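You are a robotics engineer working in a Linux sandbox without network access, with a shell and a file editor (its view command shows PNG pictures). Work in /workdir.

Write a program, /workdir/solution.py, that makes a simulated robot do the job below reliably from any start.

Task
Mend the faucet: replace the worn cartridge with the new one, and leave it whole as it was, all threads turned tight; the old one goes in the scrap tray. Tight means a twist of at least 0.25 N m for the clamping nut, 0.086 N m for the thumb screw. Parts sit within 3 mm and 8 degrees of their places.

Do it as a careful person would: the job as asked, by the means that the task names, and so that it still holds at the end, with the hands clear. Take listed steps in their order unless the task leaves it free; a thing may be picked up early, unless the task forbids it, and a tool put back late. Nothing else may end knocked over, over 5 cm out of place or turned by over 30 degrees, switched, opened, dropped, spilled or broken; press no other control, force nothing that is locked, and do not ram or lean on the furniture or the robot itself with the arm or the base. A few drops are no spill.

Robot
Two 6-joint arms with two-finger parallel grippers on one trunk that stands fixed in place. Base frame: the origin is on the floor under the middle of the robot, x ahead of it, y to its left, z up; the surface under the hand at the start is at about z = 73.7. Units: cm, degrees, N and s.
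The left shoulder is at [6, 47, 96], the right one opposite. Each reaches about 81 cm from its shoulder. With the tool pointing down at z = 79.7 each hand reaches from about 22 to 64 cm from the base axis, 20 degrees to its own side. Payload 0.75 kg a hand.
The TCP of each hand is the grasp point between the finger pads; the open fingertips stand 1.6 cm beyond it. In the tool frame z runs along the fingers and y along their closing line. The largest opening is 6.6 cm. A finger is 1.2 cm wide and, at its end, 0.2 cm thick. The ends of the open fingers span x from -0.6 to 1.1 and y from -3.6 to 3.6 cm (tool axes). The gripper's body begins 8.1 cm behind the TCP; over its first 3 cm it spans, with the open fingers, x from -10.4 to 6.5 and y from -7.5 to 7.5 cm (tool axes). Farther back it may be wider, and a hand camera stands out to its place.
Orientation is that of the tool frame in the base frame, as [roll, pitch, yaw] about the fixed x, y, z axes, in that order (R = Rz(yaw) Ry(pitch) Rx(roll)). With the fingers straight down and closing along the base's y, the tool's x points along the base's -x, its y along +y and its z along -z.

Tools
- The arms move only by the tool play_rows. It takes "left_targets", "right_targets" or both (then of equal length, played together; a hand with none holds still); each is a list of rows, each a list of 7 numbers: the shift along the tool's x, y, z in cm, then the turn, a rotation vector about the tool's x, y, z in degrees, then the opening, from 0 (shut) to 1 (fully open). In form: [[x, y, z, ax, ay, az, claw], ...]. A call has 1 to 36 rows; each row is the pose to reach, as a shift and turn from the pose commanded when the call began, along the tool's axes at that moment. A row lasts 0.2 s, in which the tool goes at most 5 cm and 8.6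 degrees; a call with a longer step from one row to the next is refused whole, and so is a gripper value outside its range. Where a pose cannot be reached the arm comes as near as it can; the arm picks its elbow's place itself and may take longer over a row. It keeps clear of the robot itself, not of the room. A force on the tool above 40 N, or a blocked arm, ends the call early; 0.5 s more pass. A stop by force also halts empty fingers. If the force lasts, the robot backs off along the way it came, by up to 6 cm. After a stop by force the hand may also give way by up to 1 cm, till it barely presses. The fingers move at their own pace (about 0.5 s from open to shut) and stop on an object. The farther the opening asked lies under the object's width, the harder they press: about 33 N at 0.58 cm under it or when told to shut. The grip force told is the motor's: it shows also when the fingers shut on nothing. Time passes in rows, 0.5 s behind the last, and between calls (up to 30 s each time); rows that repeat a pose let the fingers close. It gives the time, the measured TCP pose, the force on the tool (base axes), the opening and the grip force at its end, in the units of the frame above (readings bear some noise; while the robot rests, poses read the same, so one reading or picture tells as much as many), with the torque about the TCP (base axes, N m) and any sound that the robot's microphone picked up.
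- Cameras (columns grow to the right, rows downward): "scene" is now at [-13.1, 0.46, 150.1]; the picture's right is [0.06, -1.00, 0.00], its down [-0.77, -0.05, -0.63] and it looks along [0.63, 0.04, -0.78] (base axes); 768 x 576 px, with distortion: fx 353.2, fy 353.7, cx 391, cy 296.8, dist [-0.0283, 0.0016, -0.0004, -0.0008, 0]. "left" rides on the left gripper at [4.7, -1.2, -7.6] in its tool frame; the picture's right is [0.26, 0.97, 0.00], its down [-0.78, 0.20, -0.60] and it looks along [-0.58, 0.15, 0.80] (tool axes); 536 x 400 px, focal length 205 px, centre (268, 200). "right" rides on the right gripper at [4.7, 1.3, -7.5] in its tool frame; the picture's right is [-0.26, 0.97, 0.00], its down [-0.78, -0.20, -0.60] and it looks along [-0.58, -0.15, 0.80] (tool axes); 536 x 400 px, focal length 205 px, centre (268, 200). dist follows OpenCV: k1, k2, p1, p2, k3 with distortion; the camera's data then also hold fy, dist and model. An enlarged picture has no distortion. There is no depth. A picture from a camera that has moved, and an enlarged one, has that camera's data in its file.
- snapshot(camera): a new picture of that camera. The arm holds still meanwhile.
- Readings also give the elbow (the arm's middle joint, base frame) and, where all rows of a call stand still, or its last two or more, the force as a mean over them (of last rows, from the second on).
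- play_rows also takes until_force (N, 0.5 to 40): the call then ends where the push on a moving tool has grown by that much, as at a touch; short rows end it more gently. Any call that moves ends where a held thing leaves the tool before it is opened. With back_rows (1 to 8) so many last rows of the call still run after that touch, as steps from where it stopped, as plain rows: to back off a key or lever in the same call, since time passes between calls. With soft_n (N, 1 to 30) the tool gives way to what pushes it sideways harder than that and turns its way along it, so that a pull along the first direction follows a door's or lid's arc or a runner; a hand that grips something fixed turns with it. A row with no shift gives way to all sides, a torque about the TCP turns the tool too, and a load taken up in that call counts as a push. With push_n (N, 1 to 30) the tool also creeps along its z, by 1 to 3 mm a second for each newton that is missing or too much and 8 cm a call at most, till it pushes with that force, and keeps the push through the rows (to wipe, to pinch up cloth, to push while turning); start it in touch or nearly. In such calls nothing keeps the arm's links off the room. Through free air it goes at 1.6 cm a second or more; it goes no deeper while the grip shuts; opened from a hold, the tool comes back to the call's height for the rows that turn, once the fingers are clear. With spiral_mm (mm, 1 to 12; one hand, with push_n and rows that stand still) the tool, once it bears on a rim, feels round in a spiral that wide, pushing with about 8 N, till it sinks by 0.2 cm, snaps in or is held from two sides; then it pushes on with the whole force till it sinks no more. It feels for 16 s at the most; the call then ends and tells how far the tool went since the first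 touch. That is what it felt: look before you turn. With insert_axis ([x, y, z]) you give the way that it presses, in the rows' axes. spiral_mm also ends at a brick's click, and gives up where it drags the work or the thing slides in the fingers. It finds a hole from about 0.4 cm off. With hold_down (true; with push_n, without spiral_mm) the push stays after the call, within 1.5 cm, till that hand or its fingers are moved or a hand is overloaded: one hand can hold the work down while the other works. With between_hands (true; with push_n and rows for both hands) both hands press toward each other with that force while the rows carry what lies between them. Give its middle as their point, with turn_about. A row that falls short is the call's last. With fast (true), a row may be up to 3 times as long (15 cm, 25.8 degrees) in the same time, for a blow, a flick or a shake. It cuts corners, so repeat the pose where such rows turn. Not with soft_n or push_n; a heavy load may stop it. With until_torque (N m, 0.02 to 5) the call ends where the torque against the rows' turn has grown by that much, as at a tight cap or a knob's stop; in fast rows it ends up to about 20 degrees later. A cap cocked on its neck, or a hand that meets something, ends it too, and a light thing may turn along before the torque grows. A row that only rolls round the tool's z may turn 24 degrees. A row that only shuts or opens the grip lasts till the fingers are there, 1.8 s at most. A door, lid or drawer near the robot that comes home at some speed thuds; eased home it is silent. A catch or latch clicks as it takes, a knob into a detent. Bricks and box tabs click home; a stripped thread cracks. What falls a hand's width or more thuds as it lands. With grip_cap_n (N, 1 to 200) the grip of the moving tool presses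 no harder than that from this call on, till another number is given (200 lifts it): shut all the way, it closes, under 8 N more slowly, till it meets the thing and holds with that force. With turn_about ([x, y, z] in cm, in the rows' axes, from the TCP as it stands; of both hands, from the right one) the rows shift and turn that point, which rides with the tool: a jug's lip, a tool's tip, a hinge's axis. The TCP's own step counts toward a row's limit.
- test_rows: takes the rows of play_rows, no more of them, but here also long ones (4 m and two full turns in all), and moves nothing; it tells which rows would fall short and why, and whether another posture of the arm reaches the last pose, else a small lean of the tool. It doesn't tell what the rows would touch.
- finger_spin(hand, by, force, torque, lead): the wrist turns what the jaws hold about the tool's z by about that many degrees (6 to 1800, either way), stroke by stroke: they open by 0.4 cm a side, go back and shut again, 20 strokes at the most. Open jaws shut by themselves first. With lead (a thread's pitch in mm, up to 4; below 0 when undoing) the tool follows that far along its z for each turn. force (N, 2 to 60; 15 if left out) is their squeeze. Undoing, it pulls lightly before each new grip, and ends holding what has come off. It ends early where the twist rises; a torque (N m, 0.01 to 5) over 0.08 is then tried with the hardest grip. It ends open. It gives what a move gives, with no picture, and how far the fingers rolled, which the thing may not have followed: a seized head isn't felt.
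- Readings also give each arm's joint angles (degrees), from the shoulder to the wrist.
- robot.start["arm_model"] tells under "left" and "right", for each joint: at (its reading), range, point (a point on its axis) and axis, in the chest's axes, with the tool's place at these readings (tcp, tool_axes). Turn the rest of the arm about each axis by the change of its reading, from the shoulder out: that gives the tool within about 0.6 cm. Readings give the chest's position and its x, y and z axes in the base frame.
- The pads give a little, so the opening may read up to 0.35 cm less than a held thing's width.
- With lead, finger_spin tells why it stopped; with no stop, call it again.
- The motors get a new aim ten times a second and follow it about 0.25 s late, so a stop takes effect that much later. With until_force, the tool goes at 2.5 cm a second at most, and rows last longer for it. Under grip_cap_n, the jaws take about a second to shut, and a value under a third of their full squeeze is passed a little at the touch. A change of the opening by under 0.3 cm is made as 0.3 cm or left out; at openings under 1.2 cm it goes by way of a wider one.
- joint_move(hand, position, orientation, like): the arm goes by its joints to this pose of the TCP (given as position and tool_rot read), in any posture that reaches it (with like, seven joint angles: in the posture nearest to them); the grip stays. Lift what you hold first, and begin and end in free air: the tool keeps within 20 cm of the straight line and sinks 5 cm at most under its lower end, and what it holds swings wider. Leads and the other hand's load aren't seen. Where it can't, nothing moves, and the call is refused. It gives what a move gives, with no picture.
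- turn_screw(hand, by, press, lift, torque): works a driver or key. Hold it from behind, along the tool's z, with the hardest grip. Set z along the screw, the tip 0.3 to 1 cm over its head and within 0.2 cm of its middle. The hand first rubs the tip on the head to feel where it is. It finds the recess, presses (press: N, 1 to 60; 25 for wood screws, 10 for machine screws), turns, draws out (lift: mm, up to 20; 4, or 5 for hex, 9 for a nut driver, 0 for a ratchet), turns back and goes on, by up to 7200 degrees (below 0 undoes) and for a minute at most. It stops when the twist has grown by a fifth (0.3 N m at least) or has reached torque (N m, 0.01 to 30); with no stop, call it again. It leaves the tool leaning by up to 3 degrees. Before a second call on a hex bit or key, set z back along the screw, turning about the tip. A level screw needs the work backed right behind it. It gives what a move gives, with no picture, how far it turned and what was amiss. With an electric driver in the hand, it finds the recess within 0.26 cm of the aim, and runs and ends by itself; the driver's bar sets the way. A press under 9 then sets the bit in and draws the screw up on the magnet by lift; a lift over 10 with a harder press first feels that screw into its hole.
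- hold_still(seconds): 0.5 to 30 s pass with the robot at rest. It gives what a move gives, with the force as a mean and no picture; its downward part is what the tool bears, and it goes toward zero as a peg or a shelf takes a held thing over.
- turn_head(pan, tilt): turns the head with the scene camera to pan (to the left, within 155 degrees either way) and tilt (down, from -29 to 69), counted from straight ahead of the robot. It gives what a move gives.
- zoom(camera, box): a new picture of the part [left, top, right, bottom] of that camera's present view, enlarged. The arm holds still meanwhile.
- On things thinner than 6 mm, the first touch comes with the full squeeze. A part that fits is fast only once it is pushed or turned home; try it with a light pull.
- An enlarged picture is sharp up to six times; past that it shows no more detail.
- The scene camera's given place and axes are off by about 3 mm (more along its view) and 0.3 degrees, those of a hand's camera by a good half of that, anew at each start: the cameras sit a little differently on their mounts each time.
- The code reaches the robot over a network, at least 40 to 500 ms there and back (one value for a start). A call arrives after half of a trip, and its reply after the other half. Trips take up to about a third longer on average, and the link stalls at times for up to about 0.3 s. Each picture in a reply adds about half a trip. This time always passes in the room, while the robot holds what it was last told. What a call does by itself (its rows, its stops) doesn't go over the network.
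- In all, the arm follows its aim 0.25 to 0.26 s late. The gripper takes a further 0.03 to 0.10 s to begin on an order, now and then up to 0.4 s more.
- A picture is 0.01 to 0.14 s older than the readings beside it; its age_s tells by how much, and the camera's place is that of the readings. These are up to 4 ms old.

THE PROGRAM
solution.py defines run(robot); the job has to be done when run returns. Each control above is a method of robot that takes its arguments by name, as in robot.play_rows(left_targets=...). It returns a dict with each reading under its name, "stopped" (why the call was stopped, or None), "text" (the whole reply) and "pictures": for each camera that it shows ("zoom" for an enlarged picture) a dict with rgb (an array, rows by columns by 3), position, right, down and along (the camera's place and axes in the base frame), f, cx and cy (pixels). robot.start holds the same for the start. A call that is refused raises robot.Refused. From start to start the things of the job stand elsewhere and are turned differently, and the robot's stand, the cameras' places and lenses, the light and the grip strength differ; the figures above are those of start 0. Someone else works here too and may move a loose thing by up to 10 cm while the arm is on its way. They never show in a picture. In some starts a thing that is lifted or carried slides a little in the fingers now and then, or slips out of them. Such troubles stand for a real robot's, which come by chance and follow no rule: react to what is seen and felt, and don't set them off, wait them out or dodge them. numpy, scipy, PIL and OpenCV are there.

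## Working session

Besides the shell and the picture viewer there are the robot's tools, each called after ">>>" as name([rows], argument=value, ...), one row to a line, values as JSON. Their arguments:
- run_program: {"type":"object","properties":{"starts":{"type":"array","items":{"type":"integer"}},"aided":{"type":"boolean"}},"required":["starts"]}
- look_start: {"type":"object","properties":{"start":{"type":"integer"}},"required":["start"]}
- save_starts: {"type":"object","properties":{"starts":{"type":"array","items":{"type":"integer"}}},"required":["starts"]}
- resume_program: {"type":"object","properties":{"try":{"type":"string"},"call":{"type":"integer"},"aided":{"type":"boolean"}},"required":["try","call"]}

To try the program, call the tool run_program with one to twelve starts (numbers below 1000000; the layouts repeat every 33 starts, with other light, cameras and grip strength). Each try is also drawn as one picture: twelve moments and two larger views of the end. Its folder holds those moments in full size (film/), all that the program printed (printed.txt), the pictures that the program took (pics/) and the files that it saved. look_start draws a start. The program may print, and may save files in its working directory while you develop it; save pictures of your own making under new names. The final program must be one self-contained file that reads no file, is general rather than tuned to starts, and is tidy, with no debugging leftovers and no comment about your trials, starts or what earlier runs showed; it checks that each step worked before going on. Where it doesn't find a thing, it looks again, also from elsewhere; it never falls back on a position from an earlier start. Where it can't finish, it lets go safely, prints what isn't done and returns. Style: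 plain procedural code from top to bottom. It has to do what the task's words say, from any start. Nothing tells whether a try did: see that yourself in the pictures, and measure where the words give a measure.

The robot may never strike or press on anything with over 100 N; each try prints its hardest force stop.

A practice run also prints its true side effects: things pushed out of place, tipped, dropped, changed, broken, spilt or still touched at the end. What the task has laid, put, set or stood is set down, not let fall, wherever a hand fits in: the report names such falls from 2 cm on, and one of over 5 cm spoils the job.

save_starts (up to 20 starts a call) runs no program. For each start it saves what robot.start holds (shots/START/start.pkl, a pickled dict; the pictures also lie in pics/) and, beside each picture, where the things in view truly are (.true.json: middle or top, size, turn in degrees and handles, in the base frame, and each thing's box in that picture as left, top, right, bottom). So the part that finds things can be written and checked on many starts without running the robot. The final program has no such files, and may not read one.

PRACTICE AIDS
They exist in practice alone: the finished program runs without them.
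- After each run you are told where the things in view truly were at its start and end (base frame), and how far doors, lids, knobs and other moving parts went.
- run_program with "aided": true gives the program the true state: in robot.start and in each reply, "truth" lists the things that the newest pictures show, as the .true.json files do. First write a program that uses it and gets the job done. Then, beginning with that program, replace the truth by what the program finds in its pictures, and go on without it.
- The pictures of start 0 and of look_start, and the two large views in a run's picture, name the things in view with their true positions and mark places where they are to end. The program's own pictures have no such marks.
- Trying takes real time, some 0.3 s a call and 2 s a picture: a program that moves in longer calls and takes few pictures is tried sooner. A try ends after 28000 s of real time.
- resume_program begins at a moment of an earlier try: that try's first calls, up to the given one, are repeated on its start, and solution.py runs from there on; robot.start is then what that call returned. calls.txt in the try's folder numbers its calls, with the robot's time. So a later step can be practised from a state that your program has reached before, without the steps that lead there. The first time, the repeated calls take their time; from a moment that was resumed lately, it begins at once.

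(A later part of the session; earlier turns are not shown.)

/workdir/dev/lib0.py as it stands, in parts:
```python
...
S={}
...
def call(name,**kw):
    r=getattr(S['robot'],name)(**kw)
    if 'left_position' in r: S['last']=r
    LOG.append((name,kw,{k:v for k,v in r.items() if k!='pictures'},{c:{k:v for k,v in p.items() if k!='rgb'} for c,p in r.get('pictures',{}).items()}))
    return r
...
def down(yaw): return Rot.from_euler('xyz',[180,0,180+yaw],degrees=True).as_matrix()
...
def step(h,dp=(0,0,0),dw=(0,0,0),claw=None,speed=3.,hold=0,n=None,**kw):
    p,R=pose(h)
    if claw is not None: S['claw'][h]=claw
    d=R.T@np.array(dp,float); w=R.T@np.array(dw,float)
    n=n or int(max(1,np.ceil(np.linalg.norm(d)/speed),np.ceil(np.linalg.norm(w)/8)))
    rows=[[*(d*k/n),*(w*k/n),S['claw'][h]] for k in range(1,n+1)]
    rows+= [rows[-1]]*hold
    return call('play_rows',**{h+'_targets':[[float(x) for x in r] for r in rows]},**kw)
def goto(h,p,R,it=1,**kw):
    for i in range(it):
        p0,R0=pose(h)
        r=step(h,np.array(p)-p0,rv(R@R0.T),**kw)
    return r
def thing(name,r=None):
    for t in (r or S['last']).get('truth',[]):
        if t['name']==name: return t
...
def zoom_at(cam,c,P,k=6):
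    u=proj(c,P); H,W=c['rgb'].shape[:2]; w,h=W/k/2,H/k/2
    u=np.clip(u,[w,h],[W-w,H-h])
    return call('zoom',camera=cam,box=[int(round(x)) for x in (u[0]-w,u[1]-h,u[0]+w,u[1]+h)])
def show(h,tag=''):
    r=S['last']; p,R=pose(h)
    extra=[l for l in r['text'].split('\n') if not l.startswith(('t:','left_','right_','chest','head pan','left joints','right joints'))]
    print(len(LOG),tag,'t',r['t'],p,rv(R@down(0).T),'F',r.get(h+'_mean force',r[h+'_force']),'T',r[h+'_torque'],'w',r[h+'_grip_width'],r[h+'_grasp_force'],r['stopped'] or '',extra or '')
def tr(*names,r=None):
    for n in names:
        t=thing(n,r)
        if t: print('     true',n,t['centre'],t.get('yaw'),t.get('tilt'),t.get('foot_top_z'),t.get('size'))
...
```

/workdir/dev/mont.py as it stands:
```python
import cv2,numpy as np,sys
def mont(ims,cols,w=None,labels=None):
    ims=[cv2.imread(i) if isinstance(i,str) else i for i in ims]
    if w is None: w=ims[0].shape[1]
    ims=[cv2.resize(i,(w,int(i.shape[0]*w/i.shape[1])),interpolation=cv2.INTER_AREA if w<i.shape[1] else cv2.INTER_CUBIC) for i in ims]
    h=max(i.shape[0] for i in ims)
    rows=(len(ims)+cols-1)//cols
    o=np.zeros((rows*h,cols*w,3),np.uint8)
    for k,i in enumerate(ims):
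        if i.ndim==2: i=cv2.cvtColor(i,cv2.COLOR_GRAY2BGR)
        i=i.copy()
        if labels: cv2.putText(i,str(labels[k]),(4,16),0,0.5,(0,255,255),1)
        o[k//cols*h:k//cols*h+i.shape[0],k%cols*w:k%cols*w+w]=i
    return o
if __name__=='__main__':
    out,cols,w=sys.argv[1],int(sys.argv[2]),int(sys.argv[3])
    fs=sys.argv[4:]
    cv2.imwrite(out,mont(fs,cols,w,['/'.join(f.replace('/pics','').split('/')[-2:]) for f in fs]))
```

View /workdir/tmp/a.png

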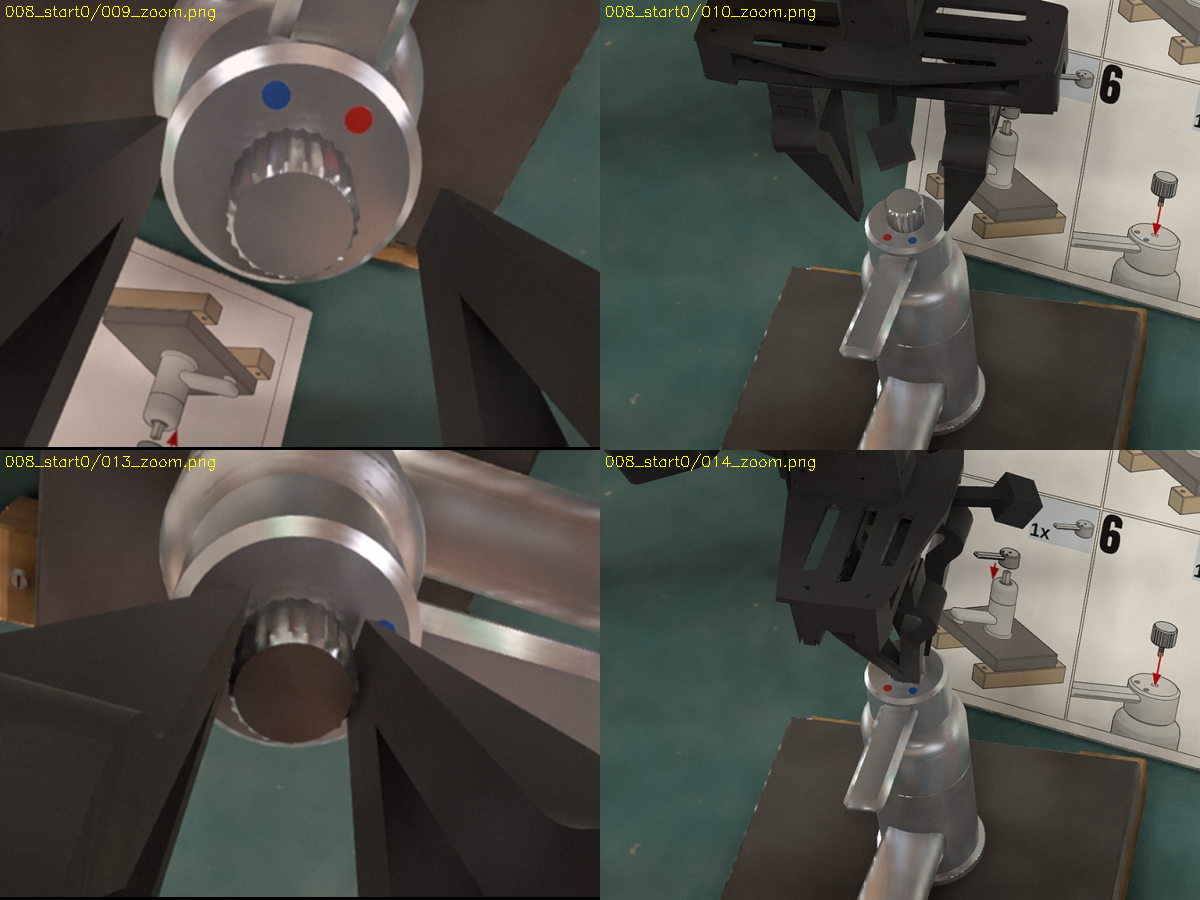

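```bash
cd /workdir && cat > dev/e2.py <<'E'
def roll(h,a,dz=0,rate=20,**kw):
    n=int(np.ceil(abs(a)/rate))
    return call('play_rows',**{h+'_targets':[[0,0,dz*k/n,0,0,a*k/n,S['claw'][h]] for k in range(1,n+1)]},**kw)
def main(robot):
    f=np.array(thing('thumb screw')['centre'])
    call('joint_move',hand='right',position=[30,-40,112],orientation=[180,0,180])
    sc=call('snapshot',camera='scene')['pictures']['scene']
    tgt=f+[0,0,6]
    call('joint_move',hand='left',position=list(tgt),orientation=[180,0,174]); show('left')
    step('left',[0,0,-4.1],claw=0.5,speed=1); show('left',str(tgt))
    c=call('snapshot',camera='left')['pictures']['left']
    roll('left',120); show('left','back')
    for i in range(14):
        step('left',claw=0); show('left','shut')
        roll('left',-180,rate=12); show('left','turn'); tr('thumb screw')
        step('left',[0,0,0.6]); show('left','pull'); tr('thumb screw')
        if i==0: zoom_at('left',c,f+[0,0,1],3)
        if thing('thumb screw')['centre'][2]>f[2]+1.0: break
        step('left',[0,0,-0.55])
        step('left',claw=0.45)
        roll('left',180); show('left','back')
    zoom_at('left',c,f+[0,0,1],3)
    zoom_at('scene',sc,f+[0,0,0],6)
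E
cat dev/lib0.py dev/e2.py > solution.py
```

```text
(no output)
```

>>> run_program(starts=[0], aided=true)

```text
start 0: the program ran to its end; ended at 147 s after 93 calls; force stops 1, the hardest at 44 N; side effects: tp screw is still touched; picture: runs/009_start0/film.png
truly, at the start (base frame, cm): new cartridge middle [24.6, 6.8, 77.0], turned -55.0 degrees; faucet lever middle [35.5, 14.4, 92.4], turned -96.0 degrees; dome shroud middle [38.8, 14.0, 88.8], turned -96.0 degrees; thumb screw middle [38.8, 14.0, 93.4], turned -96.0 degrees; scrap top [33.6, -10.4, 74.1], turned 138.0 degrees; scrap tray middle [33.6, -10.4, 75.1], turned 138.0 degrees; leaflet middle [58.4, -4.1, 86.9], turned -107.0 degrees; drilled block middle [26.0, 35.5, 74.8], turned -96.0 degrees
truly, at the end (base frame, cm): new cartridge middle [24.6, 6.8, 77.0], turned -55.0 degrees; faucet lever middle [35.6, 14.7, 92.4], turned -101.0 degrees; dome shroud middle [38.8, 14.0, 88.8], turned -96.0 degrees; thumb screw middle [38.8, 14.0, 93.6], turned -169.0 degrees; scrap top [33.6, -10.4, 74.1], turned 138.0 degrees; leaflet middle [58.4, -4.1, 86.9], turned -107.0 degrees; drilled block middle [26.0, 35.5, 74.8], turned -96.0 degrees; scrap tray middle [33.6, -10.4, 75.1], turned 138.0 degrees; dehumidifier switch middle [39.9, -47.4, 72.9], turned to -0.0 degrees (shut 0.0, open 50.0)
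truly, parts that move: dehumidifier switch turns from 0 (shut) to 50 (open) degrees: -0 at the start, -0 to -0 on the way, -0 at the end
, 94.8] [1.8, 1.8, 2.5]
73 back t 116.6 [40.3  16.07 96.05] [  0.41  -2.5  142.77] F [15.6, -4.6, 7.0] T [-0.22, -0.1, 0.13] w 2.9 0.1  ['stops so far: 1, the hardest at 44 N']
74 shut t 117.6 [38.94 15.27 95.79] [  1.88  -2.47 140.45] F [8.39, -2.56, 5.23] T [-0.21, -0.37, 0.04] w 0.0 25.7  ['stops so far: 1, the hardest at 44 N']
75 turn t 121.3 [37.56 14.55 95.71] [  1.73   2.84 -41.41] F [-0.7, -1.1, 5.9] T [0.25, 0.27, -0.03] w 0.0 25.9  ['stops so far: 1, the hardest at 44 N']
     true thumb screw [38.8, 14.0, 93.6] 93.0 0 [92.3, 94.8] [1.8, 1.8, 2.5]
76 pull t 122.1 [37.71 14.78 95.74] [  1.95   2.87 -41.11] F [-7.3, 6.5, -3.7] T [-0.32, -0.16, 0.0] w 0.0 26.3  ['stops so far: 1, the hardest at 44 N']
     true thumb screw [38.8, 14.0, 93.6] 93.0 0 [92.3, 94.8] [1.8, 1.8, 2.5]
79 back t 126.4 [39.97 16.35 95.91] [  1.57  -3.16 142.64] F [11.2, 0.1, 6.5] T [0.13, 0.12, 0.19] w 2.88 0.1  ['stops so far: 1, the hardest at 44 N']
80 shut t 127.5 [38.82 15.38 95.74] [  2.4   -2.53 140.14] F [3.0, 2.26, 2.9] T [-0.28, -0.21, 0.01] w 0.0 25.5  ['stops so far: 1, the hardest at 44 N']
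81 turn t 131.2 [37.49 14.41 95.7 ] [  1.57   2.69 -41.6 ] F [-3.5, 0.5, 5.4] T [0.14, 0.12, 0.01] w 0.0 25.9  ['stops so far: 1, the hardest at 44 N']
     true thumb screw [38.9, 14.0, 93.6] -162.0 1 [92.3, 94.9] [1.8, 1.8, 2.5]
82 pull t 132.0 [37.79 14.78 95.74] [  1.75   2.94 -41.01] F [-7.5, 7.3, -3.7] T [-0.32, -0.16, -0.01] w 0.0 25.9  ['stops so far: 1, the hardest at 44 N']
     true thumb screw [38.9, 14.0, 93.6] -163.0 0 [92.3, 94.8] [1.8, 1.8, 2.5]
85 back t 136.7 [40.16 16.27 95.93] [  1.05  -2.71 143.26] F [12.3, -1.0, 2.8] T [-0.33, -0.25, 0.17] w 2.92 0.0  ['stops so far: 1, the hardest at 44 N']
86 shut t 137.8 [38.88 15.3  95.83] [  2.12  -2.56 140.45] F [6.27, -0.27, 3.79] T [-0.18, -0.37, -0.04] w 0.0 25.1  ['stops so far: 1, the hardest at 44 N']
87 turn t 141.4 [37.54 14.44 95.77] [  1.64   2.87 -41.8 ] F [-0.6, -0.9, 4.3] T [0.29, 0.2, -0.02] w 0.0 25.2  ['stops so far: 1, the hardest at 44 N']
     true thumb screw [38.8, 14.0, 93.6] -169.0 0 [92.3, 94.8] [1.8, 1.8, 2.5]
88 pull t 142.2 [37.67 14.71 95.89] [  1.98   2.97 -41.11] F [-7.0, 6.8, -3.4] T [-0.31, -0.17, -0.04] w 0.0 25.0  ['stops so far: 1, the hardest at 44 N']
     true thumb screw [38.8, 14.0, 93.6] -169.0 0 [92.3, 94.8] [1.8, 1.8, 2.5]
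91 back t 146.5 [40.15 16.17 96.1 ] [  1.08  -2.58 143.06] F [9.7, 0.6, 2.3] T [-0.3, -0.23, 0.12] w 2.92 0.1  ['stops so far: 1, the hardest at 44 N']
```

```bash
cd /workdir && head -42 runs/009_start0/printed.txt | cut -c1-200
```

```text
3  t 3.5 [38.35 14.23 98.76] [ 0.87  1.26 -6.01] F [-9.2, 8.2, -2.9] T [0.2, 0.29, 0.02] w 6.59 0.1  
4 [38.8 14.  99.4] t 5.2 [38.65 13.88 95.11] [ 0.13  0.49 -6.2 ] F [2.0, -2.5, 7.5] T [0.19, 0.28, -0.03] w 3.3 0.0  
6 back t 7.2 [39.1  14.16 95.08] [   0.27    0.28 -125.  ] F [-2.3, 3.2, 4.6] T [-0.35, -0.29, 0.05] w 3.3 0.1  
7 shut t 8.2 [38.99 14.2  95.08] [  -0.01    0.55 -125.7 ] F [-0.55, 2.19, 7.43] T [-0.19, -0.32, 0.01] w 1.6 32.8  
8 turn t 11.9 [38.31 13.3  95.09] [-0.28  0.56 52.6 ] F [-1.8, -1.2, 2.8] T [0.08, 0.37, -0.08] w 1.49 33.3  
     true thumb screw [38.8, 14.0, 93.4] 65.0 0 [92.2, 94.7] [1.8, 1.8, 2.5]
9 pull t 12.7 [38.31 13.3  95.1 ] [ 0.05  0.6  52.9 ] F [-6.4, 3.8, -5.8] T [-0.48, -0.28, -0.02] w 1.49 33.4  
     true thumb screw [38.8, 14.0, 93.4] 65.0 0 [92.2, 94.7] [1.8, 1.8, 2.5]
13 back t 17.6 [39.33 14.27 95.06] [   0.16    0.5  -125.1 ] F [6.2, -5.4, 9.4] T [0.18, -0.01, 0.04] w 2.96 0.1  
14 shut t 18.6 [39.12 14.41 95.08] [   0.1     0.88 -125.8 ] F [3.35, -0.91, 9.2] T [0.1, 0.04, -0.03] w 1.47 33.1  
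15 turn t 22.3 [38.25 13.2  95.1 ] [-0.27  0.56 52.1 ] F [0.2, -3.6, 2.2] T [0.16, 0.36, -0.08] w 1.41 33.1  
     true thumb screw [38.8, 14.0, 93.4] -125.0 0 [92.2, 94.7] [1.8, 1.8, 2.5]
16 pull t 23.1 [38.25 13.2  95.1 ] [-0.18  0.6  52.5 ] F [-5.8, 1.1, -6.3] T [-0.45, -0.21, -0.12] w 1.41 32.5  
     true thumb screw [38.8, 14.0, 93.4] -125.0 0 [92.2, 94.7] [1.8, 1.8, 2.5]
19 back t 28.4 [39.21 14.21 95.08] [   0.49    0.67 -125.3 ] F [2.5, -0.1, 4.4] T [0.05, -0.11, 0.03] w 3.0 0.0  
20 shut t 29.4 [39.07 14.26 95.09] [   0.15    1.05 -125.69] F [0.12, 1.19, 7.49] T [-0.17, -0.25, 0.03] w 1.55 33.2  
21 turn t 33.0 [38.38 13.37 95.09] [-0.14  0.51 52.8 ] F [-1.6, -0.6, 1.8] T [0.25, 0.3, -0.1] w 1.53 33.1  
     true thumb screw [38.8, 14.0, 93.5] 50.0 0 [92.2, 94.7] [1.8, 1.8, 2.5]
22 pull t 33.9 [38.38 13.37 95.1 ] [ 0.05  0.6  53.1 ] F [-6.4, 3.3, -9.0] T [-0.34, -0.32, -0.07] w 1.53 32.7  
     true thumb screw [38.8, 14.0, 93.5] 50.0 0 [92.2, 94.7] [1.8, 1.8, 2.5]
25 back t 38.6 [39.1  14.22 95.09] [   0.05    0.72 -125.4 ] F [-3.2, 4.6, 3.3] T [-0.12, -0.28, 0.02] w 2.94 0.1  
26 shut t 39.6 [39.02 14.25 95.09] [  -0.17    0.88 -125.8 ] F [-3.46, 4.6, 3.43] T [-0.28, -0.36, -0.01] w 1.6 33.2  
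27 turn t 43.2 [38.45 13.47 95.09] [ 0.14  0.42 52.7 ] F [-0.3, -2.1, 1.7] T [0.19, 0.48, -0.06] w 1.62 32.8  
     true thumb screw [38.8, 14.0, 93.5] -131.0 0 [92.3, 94.8] [1.8, 1.8, 2.5]
28 pull t 44.1 [38.45 13.47 95.1 ] [ 0.23  0.46 53.  ] F [-6.3, 5.4, -7.7] T [-0.42, -0.3, -0.09] w 1.62 32.8  
     true thumb screw [38.8, 14.0, 93.5] -131.0 0 [92.3, 94.8] [1.8, 1.8, 2.5]
31 back t 48.4 [39.33 14.45 95.1 ] [   0.15    0.77 -124.8 ] F [-2.8, 5.9, 2.8] T [-0.32, -0.25, 0.02] w 3.0 0.1  
32 shut t 49.4 [39.19 14.5  95.09] [  -0.07    1.21 -125.49] F [-1.63, 3.86, 4.51] T [0.29, 0.25, -0.04] w 1.45 33.4  
33 turn t 53.1 [38.18 13.12 95.11] [-0.23  0.7  52.2 ] F [-5.6, 1.1, 0.5] T [-0.04, 0.04, -0.11] w 1.28 32.3  
     true thumb screw [38.8, 14.0, 93.5] 42.0 0 [92.3, 94.8] [1.8, 1.8, 2.5]
34 pull t 54.0 [38.16 13.06 95.08] [ 0.19  0.79 52.6 ] F [-6.5, 1.6, -8.1] T [-0.59, -0.42, -0.05] w 1.26 32.5  
     true thumb screw [38.8, 14.0, 93.5] 43.0 0 [92.3, 94.8] [1.8, 1.8, 2.5]
37 back t 58.3 [39.23 14.3  95.09] [  -0.01    0.83 -125.2 ] F [5.0, -2.6, 4.0] T [0.02, -0.1, 0.02] w 2.94 0.1  
38 shut t 59.3 [39.1  14.35 95.1 ] [  -0.07    1.21 -125.59] F [2.89, -1.23, 7.07] T [0.02, -0.05, 0.01] w 1.53 33.1  
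39 turn t 62.9 [38.27 13.21 95.08] [-0.04  0.56 52.  ] F [-1.0, -1.1, 0.8] T [0.18, 0.23, -0.14] w 1.43 32.7  
     true thumb screw [38.8, 14.0, 93.6] -153.0 0 [92.3, 94.8] [1.8, 1.8, 2.5]
40 pull t 63.8 [38.26 13.22 95.09] [-0.04  0.56 52.3 ] F [-4.9, 2.6, -8.8] T [-0.34, -0.44, -0.12] w 1.43 33.3  
     true thumb screw [38.8, 14.0, 93.6] -153.0 0 [92.3, 94.8] [1.8, 1.8, 2.5]
43 back t 68.1 [39.12 14.29 95.08] [   0.04    0.72 -125.2 ] F [-1.8, 3.7, 2.8] T [-0.18, -0.33, 0.07] w 2.94 0.4  
44 shut t 69.1 [39.07 14.34 95.1 ] [  -0.12    1.05 -125.5 ] F [-4.37, 6.07, 1.4] T [-0.16, -0.23, 0.02] w 1.55 32.8  
45 turn t 72.7 [38.37 13.41 95.12] [ 0.33  0.51 52.7 ] F [-1.7, -0.4, -0.2] T [0.08, 0.26, -0.05] w 1.53 33.2  
     true thumb screw [38.8, 14.0, 93.6] 25.0 1 [92.3, 94.9] [1.8, 1.8, 2.5]
```

```bash
cd /workdir && cat >> dev/lib0.py <<'E'
def roll(h,a,dz=0,rate=20,**kw):
    n=int(np.ceil(abs(a)/rate))
    return call('play_rows',**{h+'_targets':[[0,0,dz*k/n,0,0,a*k/n,S['claw'][h]] for k in range(1,n+1)]},**kw)
def jm(h,p,R):
    return call('joint_move',hand=h,position=[float(x) for x in p],orientation=[float(x) for x in Rot.from_matrix(R).as_euler('xyz',degrees=True)])
def alltr():
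    for t in S['last'].get('truth',[]):
        if 'tilt' in t and t['name'] not in('leaflet','scrap tray','drilled block'): tr(t['name'])
E
cat > dev/e3.py <<'E'
def main(robot):
    f=np.array([38.8,14.0,73.7]); S['claw']['left']=0
    sc=call('snapshot',camera='scene')['pictures']['scene']
    step('left',[0,0,4],speed=0.5); show('left','up'); tr('thumb screw')
    c=call('snapshot',camera='left')['pictures']['left']
    jm('left',f+[0,0,25],down(-6)); show('left'); tr('thumb screw')
    zoom_at('left',c,c['position']+c['along']*10-c['down']*1.2,3)
    zoom_at('scene',sc,f+[0,0,20],8)
    b=np.array([26.0,35.5,75.9])
    jm('left',[38,33,100],down(-6)); 
    jm('left',[45,45,85],down(-6)); 
    step('left',[0,0,-8],speed=1); show('left'); tr('thumb screw')
    step('left',claw=0.85)
    step('left',[0,0,22])
    jm('left',f+[0,0,25],down(-6)); show('left')
    goto('left',f+[0,0,25],down(-6)); show('left')
    zoom_at('left',c,c['position']+c['along']*10-c['down']*2,3)
    step('left',[0,0,-5.5],speed=1); show('left')
    step('left',claw=0); show('left','lever'); alltr()
    step('left',[0,0,5],speed=.5); show('left'); alltr()
    call('snapshot',camera='left')
    zoom_at('scene',sc,f+[0,0,19],6)
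    jm('left',[48,35,100],down(-6)); 
    jm('left',[48,35,82],down(-6)); show('left'); alltr()
    step('left',[0,0,-7],speed=.5,until_force=8); show('left'); alltr()
    step('left',claw=1); show('left'); alltr()
    step('left',[0,0,5]); call('snapshot',camera='left');zoom_at('scene',sc,[46,35,75],6)
    step('left',[0,0,18])
    jm('left',f+[0,0,25],down(-6)); show('left')
    goto('left',f+[0,0,22],down(-6),it=2); show('left')
    zoom_at('left',c,c['position']+c['along']*10-c['down']*2,3)
    zoom_at('scene',sc,f+[0,0,16],8)
    step('left',[0,0,-6.3],speed=1); show('left')
    step('left',claw=0); show('left','dome'); alltr()
    step('left',[0,0,9],speed=.5); show('left'); alltr()
    call('snapshot',camera='left')
    zoom_at('scene',sc,f+[0,0,19],6)
    jm('left',[38,33,100],down(-6)); 
    jm('left',[38,33,82],down(-6)); show('left'); alltr()
    step('left',[0,0,-7],speed=.5,until_force=8); show('left'); alltr()
    step('left',claw=1); show('left'); alltr()
    step('left',[0,0,5]); call('snapshot',camera='left');zoom_at('scene',sc,[38,33,75],6)
    step('left',[0,0,18])
    jm('left',f+[0,0,25],down(-6)); show('left')
    goto('left',f+[0,0,22],down(-6),it=2); show('left')
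    call('snapshot',camera='left')
    zoom_at('left',c,c['position']+c['along']*10-c['down']*2,3)
    zoom_at('scene',sc,f+[0,0,16],8)
    step('left'); alltr()
E
cat dev/lib0.py dev/e3.py > solution.py
```

```text
(no output)
```

>>> resume_program(try="009_start0", call=45, aided=true)

```text
start 0: the program ran to its end; ended at 135 s after 52 calls; force stops 0; side effects: none; picture: runs/010_start0/film.png
truly, at the start (base frame, cm): new cartridge middle [24.6, 6.8, 77.0], turned -55.0 degrees; faucet lever middle [35.5, 14.4, 92.4], turned -96.0 degrees; dome shroud middle [38.8, 14.0, 88.8], turned -96.0 degrees; thumb screw middle [38.8, 14.0, 93.4], turned -96.0 degrees; scrap top [33.6, -10.4, 74.1], turned 138.0 degrees; scrap tray middle [33.6, -10.4, 75.1], turned 138.0 degrees; leaflet middle [58.4, -4.1, 86.9], turned -107.0 degrees; drilled block middle [26.0, 35.5, 74.8], turned -96.0 degrees
truly, at the end (base frame, cm): new cartridge middle [24.6, 6.8, 77.0], turned -55.0 degrees; faucet lever middle [43.8, 35.6, 74.6], turned -96.0 degrees; clamping nut middle [38.8, 14.0, 88.6], turned -96.0 degrees; dome shroud middle [37.8, 32.6, 75.8], turned -93.0 degrees; thumb screw middle [46.7, 46.0, 74.5], turned -50.0 degrees; worn cartridge middle [38.8, 14.0, 89.6], turned -96.0 degrees; scrap top [33.6, -10.4, 74.1], turned 138.0 degrees; leaflet middle [58.4, -4.1, 86.9], turned -107.0 degrees; drilled block middle [26.0, 35.5, 74.8], turned -96.0 degrees; scrap tray middle [33.6, -10.4, 75.1], turned 138.0 degrees; dehumidifier switch middle [39.9, -47.4, 72.9], turned to -0.0 degrees (shut 0.0, open 50.0)
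truly, parts that move: dehumidifier switch turns from 0 (shut) to 50 (open) degrees: -0 at the start, -0 to -0 on the way, -0 at the end
true clamping nut [38.8, 14.0, 88.6] -96.0 0 [87.3, 89.9] [4.4, 4.4, 2.5]
     true dome shroud [37.8, 33.1, 81.4] -97.0 2 [79.6, 83.3] [5.0, 5.0, 3.5]
     true thumb screw [46.7, 46.0, 74.5] -50.0 90 [73.5, 75.6] [1.8, 1.8, 2.5]
     true worn cartridge [38.8, 14.0, 89.6] -96.0 0 [86.3, 92.9] [3.6, 3.0, 6.6]
40  t 125.0 [37.92 32.84 76.5 ] [ 0.02  0.4  -5.9 ] F [3.1, -2.0, -1.9] T [0.09, -0.21, -0.03] w 4.96 32.2 stopped in row 14 (left hand): the force on the tool changed by as much as was asked; the commanded pose now lies on the row's line, as far along as the tool got ["stopped in row 14 (left hand): the force on the tool changed by as much as was asked; the commanded pose now lies on the row's line, as far along as the tool got"]
     true new cartridge [24.6, 6.8, 77.0] -55.0 0 [73.7, 80.3] [3.6, 3.0, 6.6]
     true faucet lever [43.8, 35.6, 74.6] -96.0 20 [71.4, 77.9] [3.8, 10.4, 3.1]
     true clamping nut [38.8, 14.0, 88.6] -96.0 0 [87.3, 89.9] [4.4, 4.4, 2.5]
     true dome shroud [37.7, 33.0, 76.1] -95.0 4 [74.1, 78.1] [5.0, 5.0, 3.5]
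     true thumb screw [46.7, 46.0, 74.5] -50.0 90 [73.5, 75.6] [1.8, 1.8, 2.5]
     true worn cartridge [38.8, 14.0, 89.6] -96.0 0 [86.3, 92.9] [3.6, 3.0, 6.6]
41  t 126.5 [37.93 32.83 76.5 ] [ 0.02  0.4  -5.9 ] F [3.22, -1.4, -0.23] T [0.14, 0.31, 0.0] w 6.59 0.0  
     true new cartridge [24.6, 6.8, 77.0] -55.0 0 [73.7, 80.3] [3.6, 3.0, 6.6]
     true faucet lever [43.8, 35.6, 74.6] -96.0 20 [71.4, 77.9] [3.8, 10.4, 3.1]
     true clamping nut [38.8, 14.0, 88.6] -96.0 0 [87.3, 89.9] [4.4, 4.4, 2.5]
     true dome shroud [37.8, 32.6, 75.8] -93.0 9 [73.5, 78.0] [5.0, 5.0, 3.5]
     true thumb screw [46.7, 46.0, 74.5] -50.0 90 [73.5, 75.6] [1.8, 1.8, 2.5]
     true worn cartridge [38.8, 14.0, 89.6] -96.0 0 [86.3, 92.9] [3.6, 3.0, 6.6]
46  t 131.4 [38.52 14.2  97.95] [ 0.54  0.67 -6.1 ] F [-9.7, 8.9, -4.4] T [-0.21, -0.24, -0.02] w 6.59 0.1  
48  t 133.1 [38.8  13.9  95.54] [-0.1   0.01 -6.1 ] F [1.2, -2.0, 4.4] T [0.17, 0.23, -0.01] w 6.59 0.0  
     true new cartridge [24.6, 6.8, 77.0] -55.0 0 [73.7, 80.3] [3.6, 3.0, 6.6]
     true faucet lever [43.8, 35.6, 74.6] -96.0 20 [71.4, 77.9] [3.8, 10.4, 3.1]
     true clamping nut [38.8, 14.0, 88.6] -96.0 0 [87.3, 89.9] [4.4, 4.4, 2.5]
     true dome shroud [37.8, 32.6, 75.8] -93.0 9 [73.5, 78.0] [5.0, 5.0, 3.5]
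     true thumb screw [46.7, 46.0, 74.5] -50.0 90 [73.5, 75.6] [1.8, 1.8, 2.5]
     true worn cartridge [38.8, 14.0, 89.6] -96.0 0 [86.3, 92.9] [3.6, 3.0, 6.6]
```

```bash
cd /workdir && awk '!/true/ || !seen[$0]++' runs/010_start0/printed.txt | cut -c1-150; ls runs/010_start0/pics/*.png | wc -l; python3 dev/mont.py tmp/a.png 4 480 $(ls runs/010_start0/pics/*.png | tail -16)
```

```text
2 up t 75.2 [38.56 13.93 97.93] [ 2.22  0.9  53.9 ] F [-1.8, 1.0, -5.6] T [-0.29, -0.18, 0.0] w 1.53 32.5  
     true thumb screw [39.0, 14.6, 96.4] 26.0 1 [95.2, 97.7] [1.8, 1.8, 2.5]
4  t 77.0 [38.7  13.89 97.51] [ 1.17  1.34 -6.11] F [8.6, -9.3, 3.6] T [0.28, 0.2, 0.01] w 1.53 32.6  
     true thumb screw [39.4, 14.0, 96.0] -34.0 2 [94.7, 97.3] [1.8, 1.8, 2.5]
9  t 82.5 [44.92 44.96 76.81] [ 0.03  0.6  -6.1 ] F [2.9, 0.0, 4.4] T [0.02, 0.3, -0.02] w 1.51 32.8  
     true thumb screw [45.5, 44.9, 75.4] -34.0 2 [74.2, 76.7] [1.8, 1.8, 2.5]
12  t 88.8 [38.51 14.13 98.  ] [ 0.64  0.77 -6.2 ] F [-9.8, 9.8, -3.4] T [-0.3, -0.22, -0.02] w 5.61 0.0  
13  t 89.6 [38.67 14.02 98.27] [ 0.43  0.58 -5.9 ] F [-6.0, 4.7, -5.2] T [-0.03, 0.1, 0.0] w 5.61 0.0  
15  t 91.7 [38.98 13.76 93.65] [-0.42 -0.38 -5.9 ] F [0.5, -1.3, 4.7] T [0.17, 0.32, 0.0] w 5.61 0.1  
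16 lever t 93.2 [39.04 13.8  93.56] [-0.42 -0.38 -5.9 ] F [2.12, -2.36, 6.94] T [0.27, 0.24, -0.06] w 3.7 32.6  
     true new cartridge [24.6, 6.8, 77.0] -55.0 0 [73.7, 80.3] [3.6, 3.0, 6.6]
     true faucet lever [35.5, 14.3, 92.3] -96.0 3 [90.4, 94.1] [3.8, 10.4, 3.1]
     true dome shroud [38.8, 14.0, 88.8] -96.0 0 [87.1, 90.6] [5.0, 5.0, 3.5]
     true thumb screw [46.7, 46.0, 74.5] -50.0 90 [73.5, 75.6] [1.8, 1.8, 2.5]
     true worn cartridge [38.8, 14.0, 89.6] -96.0 0 [86.3, 92.9] [3.6, 3.0, 6.6]
17  t 95.8 [38.95 13.86 96.86] [ 1.06  1.15 -5.91] F [-0.5, -0.1, -8.3] T [-0.29, -0.25, 0.0] w 3.7 33.4  
     true faucet lever [35.4, 14.4, 95.7] -96.0 2 [93.9, 97.4] [3.8, 10.4, 3.1]
21  t 99.1 [47.83 35.08 81.8 ] [ 0.03  0.5  -5.9 ] F [1.1, 0.0, 3.8] T [0.12, 0.25, -0.07] w 3.7 32.6  
     true faucet lever [44.2, 35.5, 80.7] -96.0 2 [79.0, 82.4] [3.8, 10.4, 3.1]
     true clamping nut [38.8, 14.0, 88.6] -96.0 0 [87.3, 89.9] [4.4, 4.4, 2.5]
22  t 102.6 [47.92 35.04 76.21] [-0.09  0.21 -6.4 ] F [-0.2, 0.4, 2.1] T [-0.02, -0.29, -0.1] w 3.7 33.0 stopped in row 15 (left hand): the force on t
     true faucet lever [44.3, 35.5, 75.2] -96.0 0 [73.7, 76.8] [3.8, 10.4, 3.1]
23  t 103.7 [47.91 35.01 76.21] [-0.09  0.21 -6.3 ] F [-0.77, 0.0, 0.46] T [0.04, 0.04, -0.02] w 6.59 0.0  
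28  t 108.4 [38.42 14.06 98.  ] [ 0.64  0.67 -6.4 ] F [-7.5, 8.1, -3.1] T [-0.05, -0.05, -0.03] w 6.59 0.2  
30  t 110.1 [38.88 13.88 95.62] [-0.3  -0.08 -5.9 ] F [2.1, -2.4, 4.6] T [0.18, 0.25, -0.02] w 6.59 0.0  
33  t 112.6 [38.89 14.12 89.44] [-0.01 -0.2  -5.9 ] F [1.2, -1.6, 5.4] T [0.16, 0.28, 0.01] w 6.59 0.1  
34 dome t 114.1 [38.88 13.84 89.4 ] [-0.42 -0.48 -5.6 ] F [-0.12, -0.58, 5.26] T [-0.2, -0.26, 0.0] w 4.96 32.9  
35  t 118.3 [38.8  14.17 96.51] [ 1.28  1.54 -5.72] F [1.0, -1.5, -7.1] T [-0.32, -0.16, 0.07] w 4.96 33.3  ['heard: pop']
     true dome shroud [38.8, 14.3, 95.9] -96.0 3 [94.0, 97.8] [5.0, 5.0, 3.5]
39  t 121.6 [37.88 32.94 81.94] [ 0.13  0.49 -6.1 ] F [1.3, -0.8, 4.1] T [0.16, 0.24, -0.01] w 4.96 32.8  
     true dome shroud [37.8, 33.1, 81.4] -97.0 2 [79.6, 83.3] [5.0, 5.0, 3.5]
40  t 125.0 [37.92 32.84 76.5 ] [ 0.02  0.4  -5.9 ] F [3.1, -2.0, -1.9] T [0.09, -0.21, -0.03] w 4.96 32.2 stopped in row 14 (left hand): the force on
     true faucet lever [43.8, 35.6, 74.6] -96.0 20 [71.4, 77.9] [3.8, 10.4, 3.1]
     true dome shroud [37.7, 33.0, 76.1] -95.0 4 [74.1, 78.1] [5.0, 5.0, 3.5]
41  t 126.5 [37.93 32.83 76.5 ] [ 0.02  0.4  -5.9 ] F [3.22, -1.4, -0.23] T [0.14, 0.31, 0.0] w 6.59 0.0  
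     true dome shroud [37.8, 32.6, 75.8] -93.0 9 [73.5, 78.0] [5.0, 5.0, 3.5]
46  t 131.4 [38.52 14.2  97.95] [ 0.54  0.67 -6.1 ] F [-9.7, 8.9, -4.4] T [-0.21, -0.24, -0.02] w 6.59 0.1  
48  t 133.1 [38.8  13.9  95.54] [-0.1   0.01 -6.1 ] F [1.2, -2.0, 4.4] T [0.17, 0.23, -0.01] w 6.59 0.0  
18
```

View /workdir/tmp/a.png

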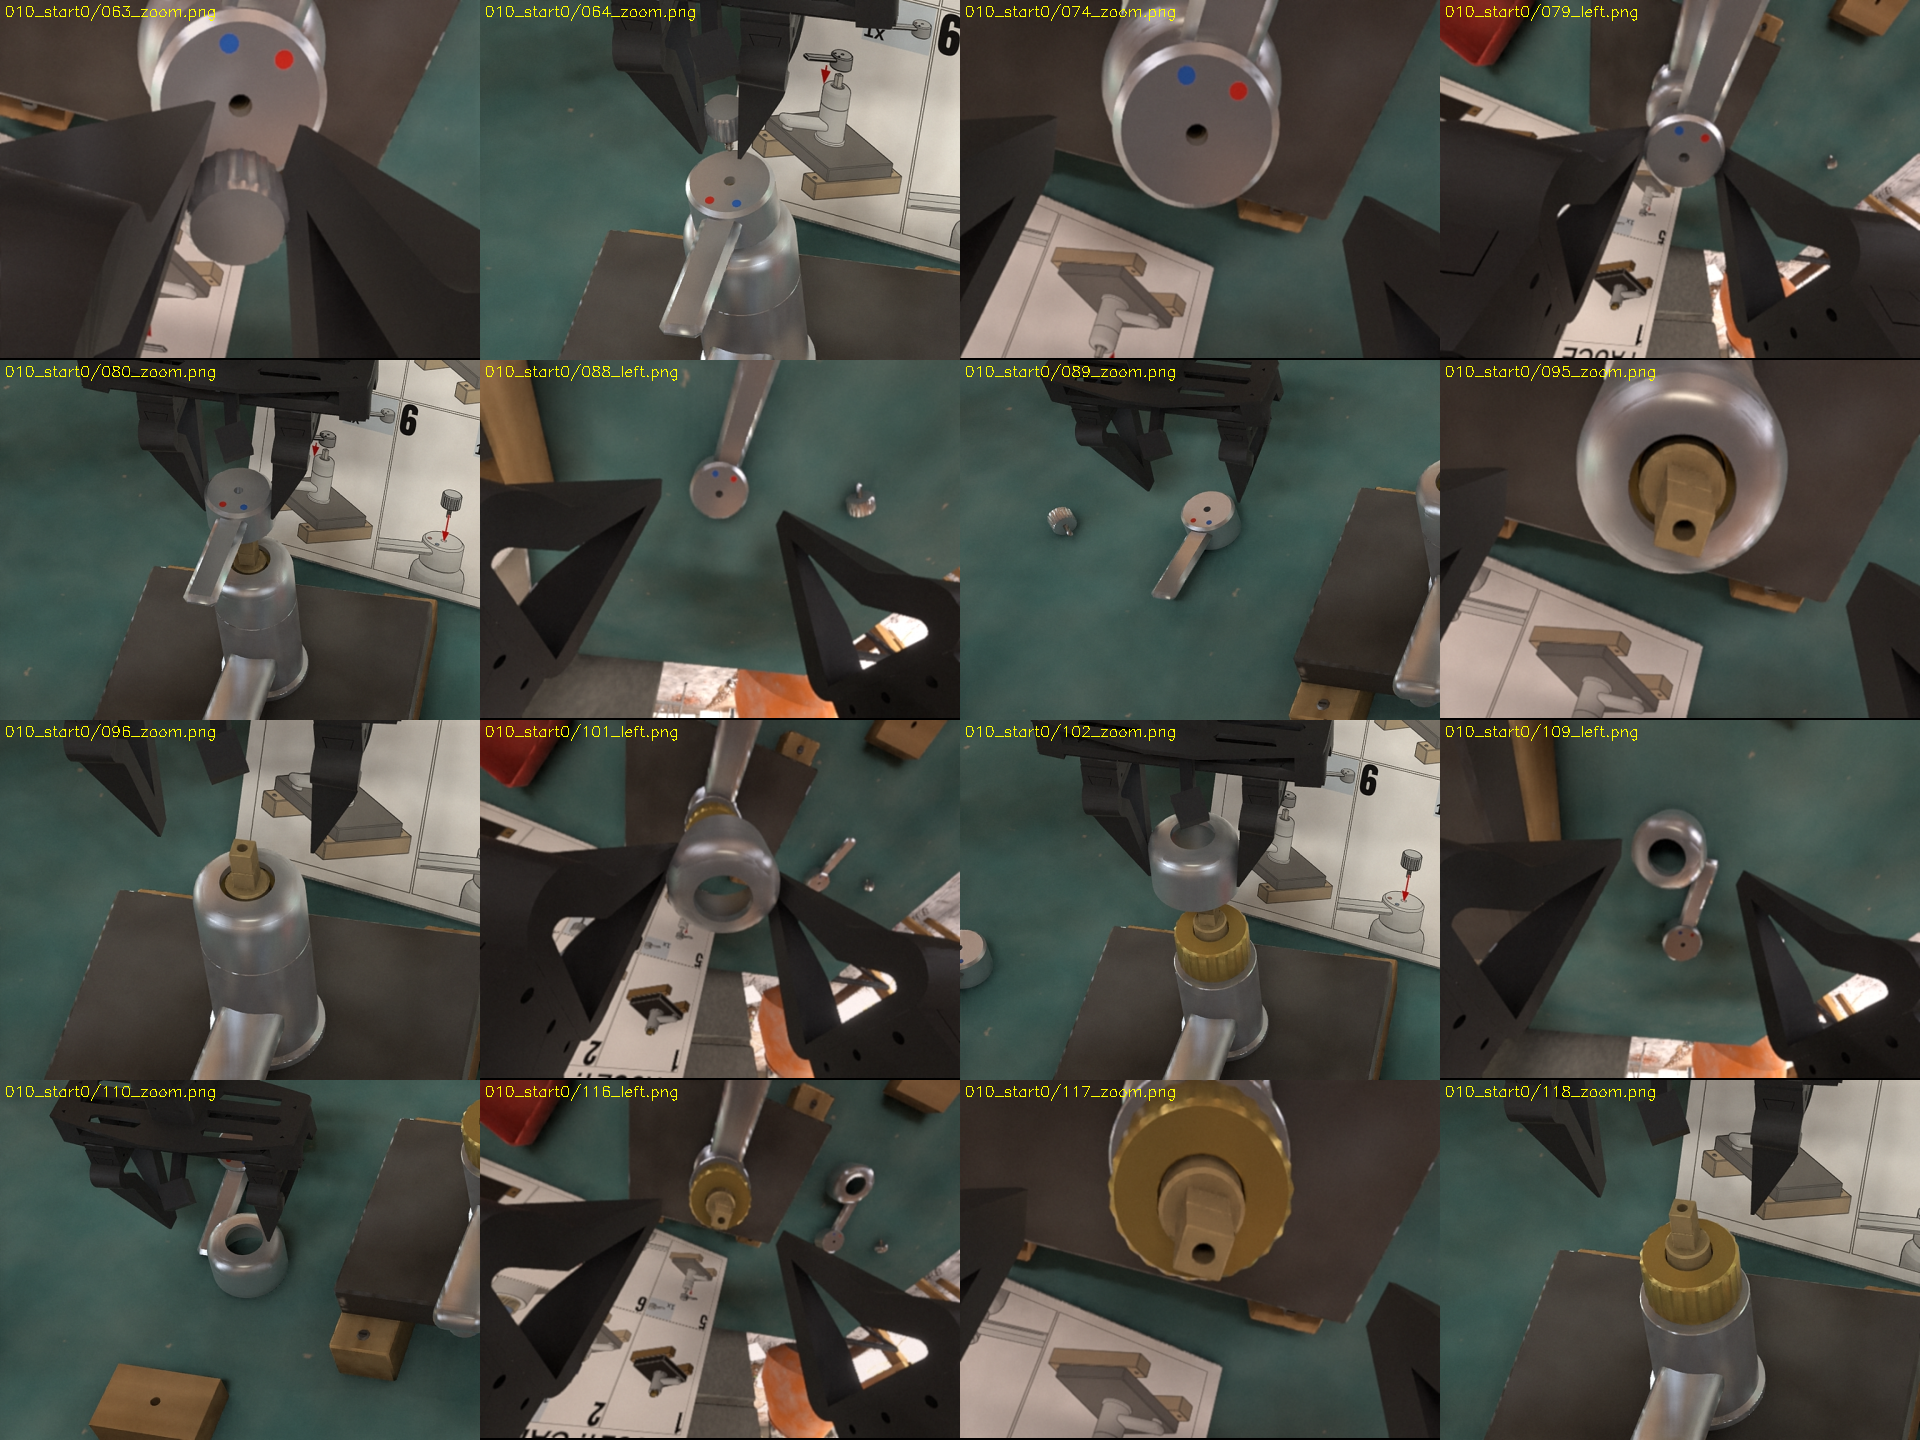

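```bash
cd /workdir && tail -2 runs/010_start0/calls.txt; cat > dev/e4.py <<'E'
def main(robot):
    f=np.array([38.8,14.0,73.7])
    sc=call('snapshot',camera='scene')['pictures']['scene']
    c=call('snapshot',camera='left')['pictures']['left']
    step('left',[0,0,-5.9],speed=1); show('left')
    roll('left',90); show('left','back')
    for i in range(14):
        step('left',claw=0); show('left','shut')
        roll('left',-180,rate=12); show('left','turn'); tr('clamping nut')
        step('left',[0,0,1.6]); show('left','pull'); tr('clamping nut')
        if thing('clamping nut')['centre'][2]>88.6+1.0: break
        step('left',[0,0,-1.52])
        step('left',claw=1)
        roll('left',180)
    step('left',[0,0,7],speed=.5); show('left'); alltr()
    call('snapshot',camera='left')
    zoom_at('scene',sc,f+[0,0,19],6)
    jm('left',[38,45,100],down(-6)); 
    jm('left',[38,45,82],down(-6)); show('left'); tr('clamping nut')
    step('left',[0,0,-8],speed=.5,until_force=8); show('left'); tr('clamping nut')
    step('left',claw=1); show('left'); tr('clamping nut')
    step('left',[0,0,5]); call('snapshot',camera='left');zoom_at('scene',sc,[38,45,75],8)
    step('left',[0,0,18])
    jm('left',f+[0,0,25],down(-6)); show('left')
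    goto('left',f+[0,0,22],down(-6),it=2); show('left')
    call('snapshot',camera='left')
    zoom_at('left',c,c['position']+c['along']*10-c['down']*3,3)
    zoom_at('scene',sc,f+[0,0,16],8)
    step('left',[0,0,-4.6],speed=1); show('left')
    step('left',claw=0); show('left','cart'); tr('worn cartridge')
    zoom_at('left',c,c['position']+c['along']*10-c['down']*2,2.5)
    step('left',[0,0,8],speed=.5); show('left');  tr('worn cartridge')
    call('snapshot',camera='left')
    zoom_at('scene',sc,f+[0,0,19],6)
    jm('left',[32,52,100],down(-6)); 
    jm('left',[32,52,84],down(-6)); show('left'); tr('worn cartridge')
    step('left',[0,0,-8],speed=.5,until_force=8); show('left'); tr('worn cartridge')
    step('left',claw=1); show('left'); tr('worn cartridge')
    step('left',[0,0,23])
    jm('left',f+[0,0,25],down(-6)); show('left')
    goto('left',f+[0,0,20],down(-6),it=2); show('left')
    c=call('snapshot',camera='left')['pictures']['left']
    zoom_at('left',c,f+[0,0,14],3)
    jm('left',f+[5,0,20],down(-6)); show('left')
    c=call('snapshot',camera='left')['pictures']['left']
    zoom_at('left',c,f+[0,0,14],3)
    jm('left',[29,7,88],down(-6)); show('left')
    c=call('snapshot',camera='left')['pictures']['left']
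    zoom_at('left',c,[24.6,6.8,77],4)
    step('left',[0,0,18])
    jm('left',[32,45,108],down(-6)); 
    zoom_at('scene',sc,f+[0,0,13],10)
    zoom_at('scene',sc,[32,52,77],10)
E
cat dev/lib0.py dev/e4.py > solution.py
```

```text
96 133.6 s zoom
97 134.5 s play_rows
```

>>> resume_program(try="010_start0", call=97, aided=true)

```text
start 0: the program ran to its end; ended at 260 s after 86 calls; force stops 1, the hardest at 41 N; side effects: none; picture: runs/011_start0/film.png
truly, at the start (base frame, cm): new cartridge middle [24.6, 6.8, 77.0], turned -55.0 degrees; faucet lever middle [35.5, 14.4, 92.4], turned -96.0 degrees; dome shroud middle [38.8, 14.0, 88.8], turned -96.0 degrees; thumb screw middle [38.8, 14.0, 93.4], turned -96.0 degrees; scrap top [33.6, -10.4, 74.1], turned 138.0 degrees; scrap tray middle [33.6, -10.4, 75.1], turned 138.0 degrees; leaflet middle [58.4, -4.1, 86.9], turned -107.0 degrees; drilled block middle [26.0, 35.5, 74.8], turned -96.0 degrees
truly, at the end (base frame, cm): new cartridge middle [24.6, 6.8, 77.0], turned -55.0 degrees; faucet lever middle [43.8, 35.6, 74.6], turned -96.0 degrees; clamping nut middle [38.1, 44.9, 74.9], turned -6.0 degrees; dome shroud middle [37.8, 32.6, 75.8], turned -93.0 degrees; thumb screw middle [46.7, 46.0, 74.5], turned -50.0 degrees; worn cartridge middle [32.1, 51.7, 77.0], turned -95.0 degrees; scrap top [33.6, -10.4, 74.1], turned 138.0 degrees; drilled block middle [26.0, 35.5, 74.8], turned -96.0 degrees; dehumidifier switch middle [39.9, -47.4, 72.9], turned to -0.0 degrees (shut 0.0, open 50.0)
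truly, parts that move: dehumidifier switch turns from 0 (shut) to 50 (open) degrees: -0 at the start, -0 to -0 on the way, -0 at the end
31, 0.37] T [-0.04, -0.33, -0.06] w 6.57 0.0  
     true clamping nut [38.1, 44.9, 74.9] -6.0 0 [73.7, 76.2] [4.4, 4.4, 2.5]
55  t 229.1 [38.46 14.14 97.98] [ 0.43  0.58 -6.4 ] F [-9.7, 9.7, -3.8] T [-0.33, -0.18, 0.01] w 6.59 0.0  
57  t 230.7 [38.85 14.05 95.3 ] [ 0.12  0.29 -5.8 ] F [3.6, -5.1, 3.4] T [0.19, 0.3, 0.03] w 6.59 0.0  
61  t 233.0 [38.93 14.04 91.1 ] [-0.2  -0.09 -5.8 ] F [1.1, -1.3, 4.3] T [0.19, 0.26, 0.03] w 6.59 0.0  
62 cart t 234.2 [38.96 13.94 90.98] [-0.12 -0.29 -5.8 ] F [1.83, -2.64, 5.07] T [0.33, 0.17, 0.03] w 2.83 33.0  
     true worn cartridge [38.8, 14.1, 89.6] -96.0 1 [86.2, 92.9] [3.6, 3.0, 6.6]
64  t 238.3 [38.81 14.23 97.21] [ 1.18  1.54 -5.91] F [1.5, -1.8, -6.8] T [-0.3, -0.19, -0.02] w 0.92 32.9  
     true worn cartridge [39.0, 14.4, 94.1] -94.0 6 [90.7, 97.6] [3.6, 3.0, 6.6]
68  t 242.1 [31.92 51.94 84.01] [ 0.01  0.2  -6.2 ] F [0.9, 0.8, 4.8] T [-0.05, 0.29, -0.09] w 0.92 32.7  
     true worn cartridge [32.0, 51.8, 81.0] -95.0 7 [77.5, 84.5] [3.6, 3.0, 6.6]
69  t 244.8 [32.06 51.88 79.98] [ 0.01  0.1  -6.3 ] F [-0.5, -1.2, -2.2] T [0.12, -0.3, -0.01] w 0.92 32.9 stopped in row 10 (left hand): the force on the tool changed by as much as was asked; the commanded pose now lies on the row's line, as far along as the tool got ["stopped in row 10 (left hand): the force on the tool changed by as much as was asked; the commanded pose now lies on the row's line, as far along as the tool got"]
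     true worn cartridge [32.0, 51.8, 77.0] -95.0 3 [73.6, 80.4] [3.6, 3.0, 6.6]
70  t 246.0 [32.04 51.87 79.98] [-0.09  0.11 -6.5 ] F [-1.75, -0.92, -1.46] T [0.12, -0.29, -0.07] w 6.59 0.1  
     true worn cartridge [32.1, 51.7, 77.0] -95.0 0 [73.7, 80.3] [3.6, 3.0, 6.6]
72  t 250.2 [38.52 14.08 98.05] [ 0.54  0.67 -6.4 ] F [-9.3, 10.0, -4.3] T [-0.27, -0.17, -0.01] w 6.59 0.1  
74  t 252.0 [38.87 13.97 93.62] [-0.1   0.01 -6.  ] F [1.2, -1.5, 4.8] T [0.25, 0.26, 0.01] w 6.59 0.1  
77  t 253.5 [43.49 14.25 92.93] [ 0.63  0.57 -6.1 ] F [-12.2, 9.8, -1.9] T [-0.18, -0.27, 0.01] w 6.59 0.0  
80  t 255.6 [37.75 10.85 89.76] [-0.6  -5.58 -6.21] F [-6.3, 8.6, -2.6] T [-0.35, -0.27, -0.06] w 6.57 0.1 stopped (left hand): the force on the tool passed its limit at 41 N (the readings are from after the stop); the commanded pose is now the measured one ['stops so far: 1, the hardest at 41 N', 'stopped (left hand): the force on the tool passed its limit at 41 N (the readings are from after the stop); the commanded pose is now the measured one']
```

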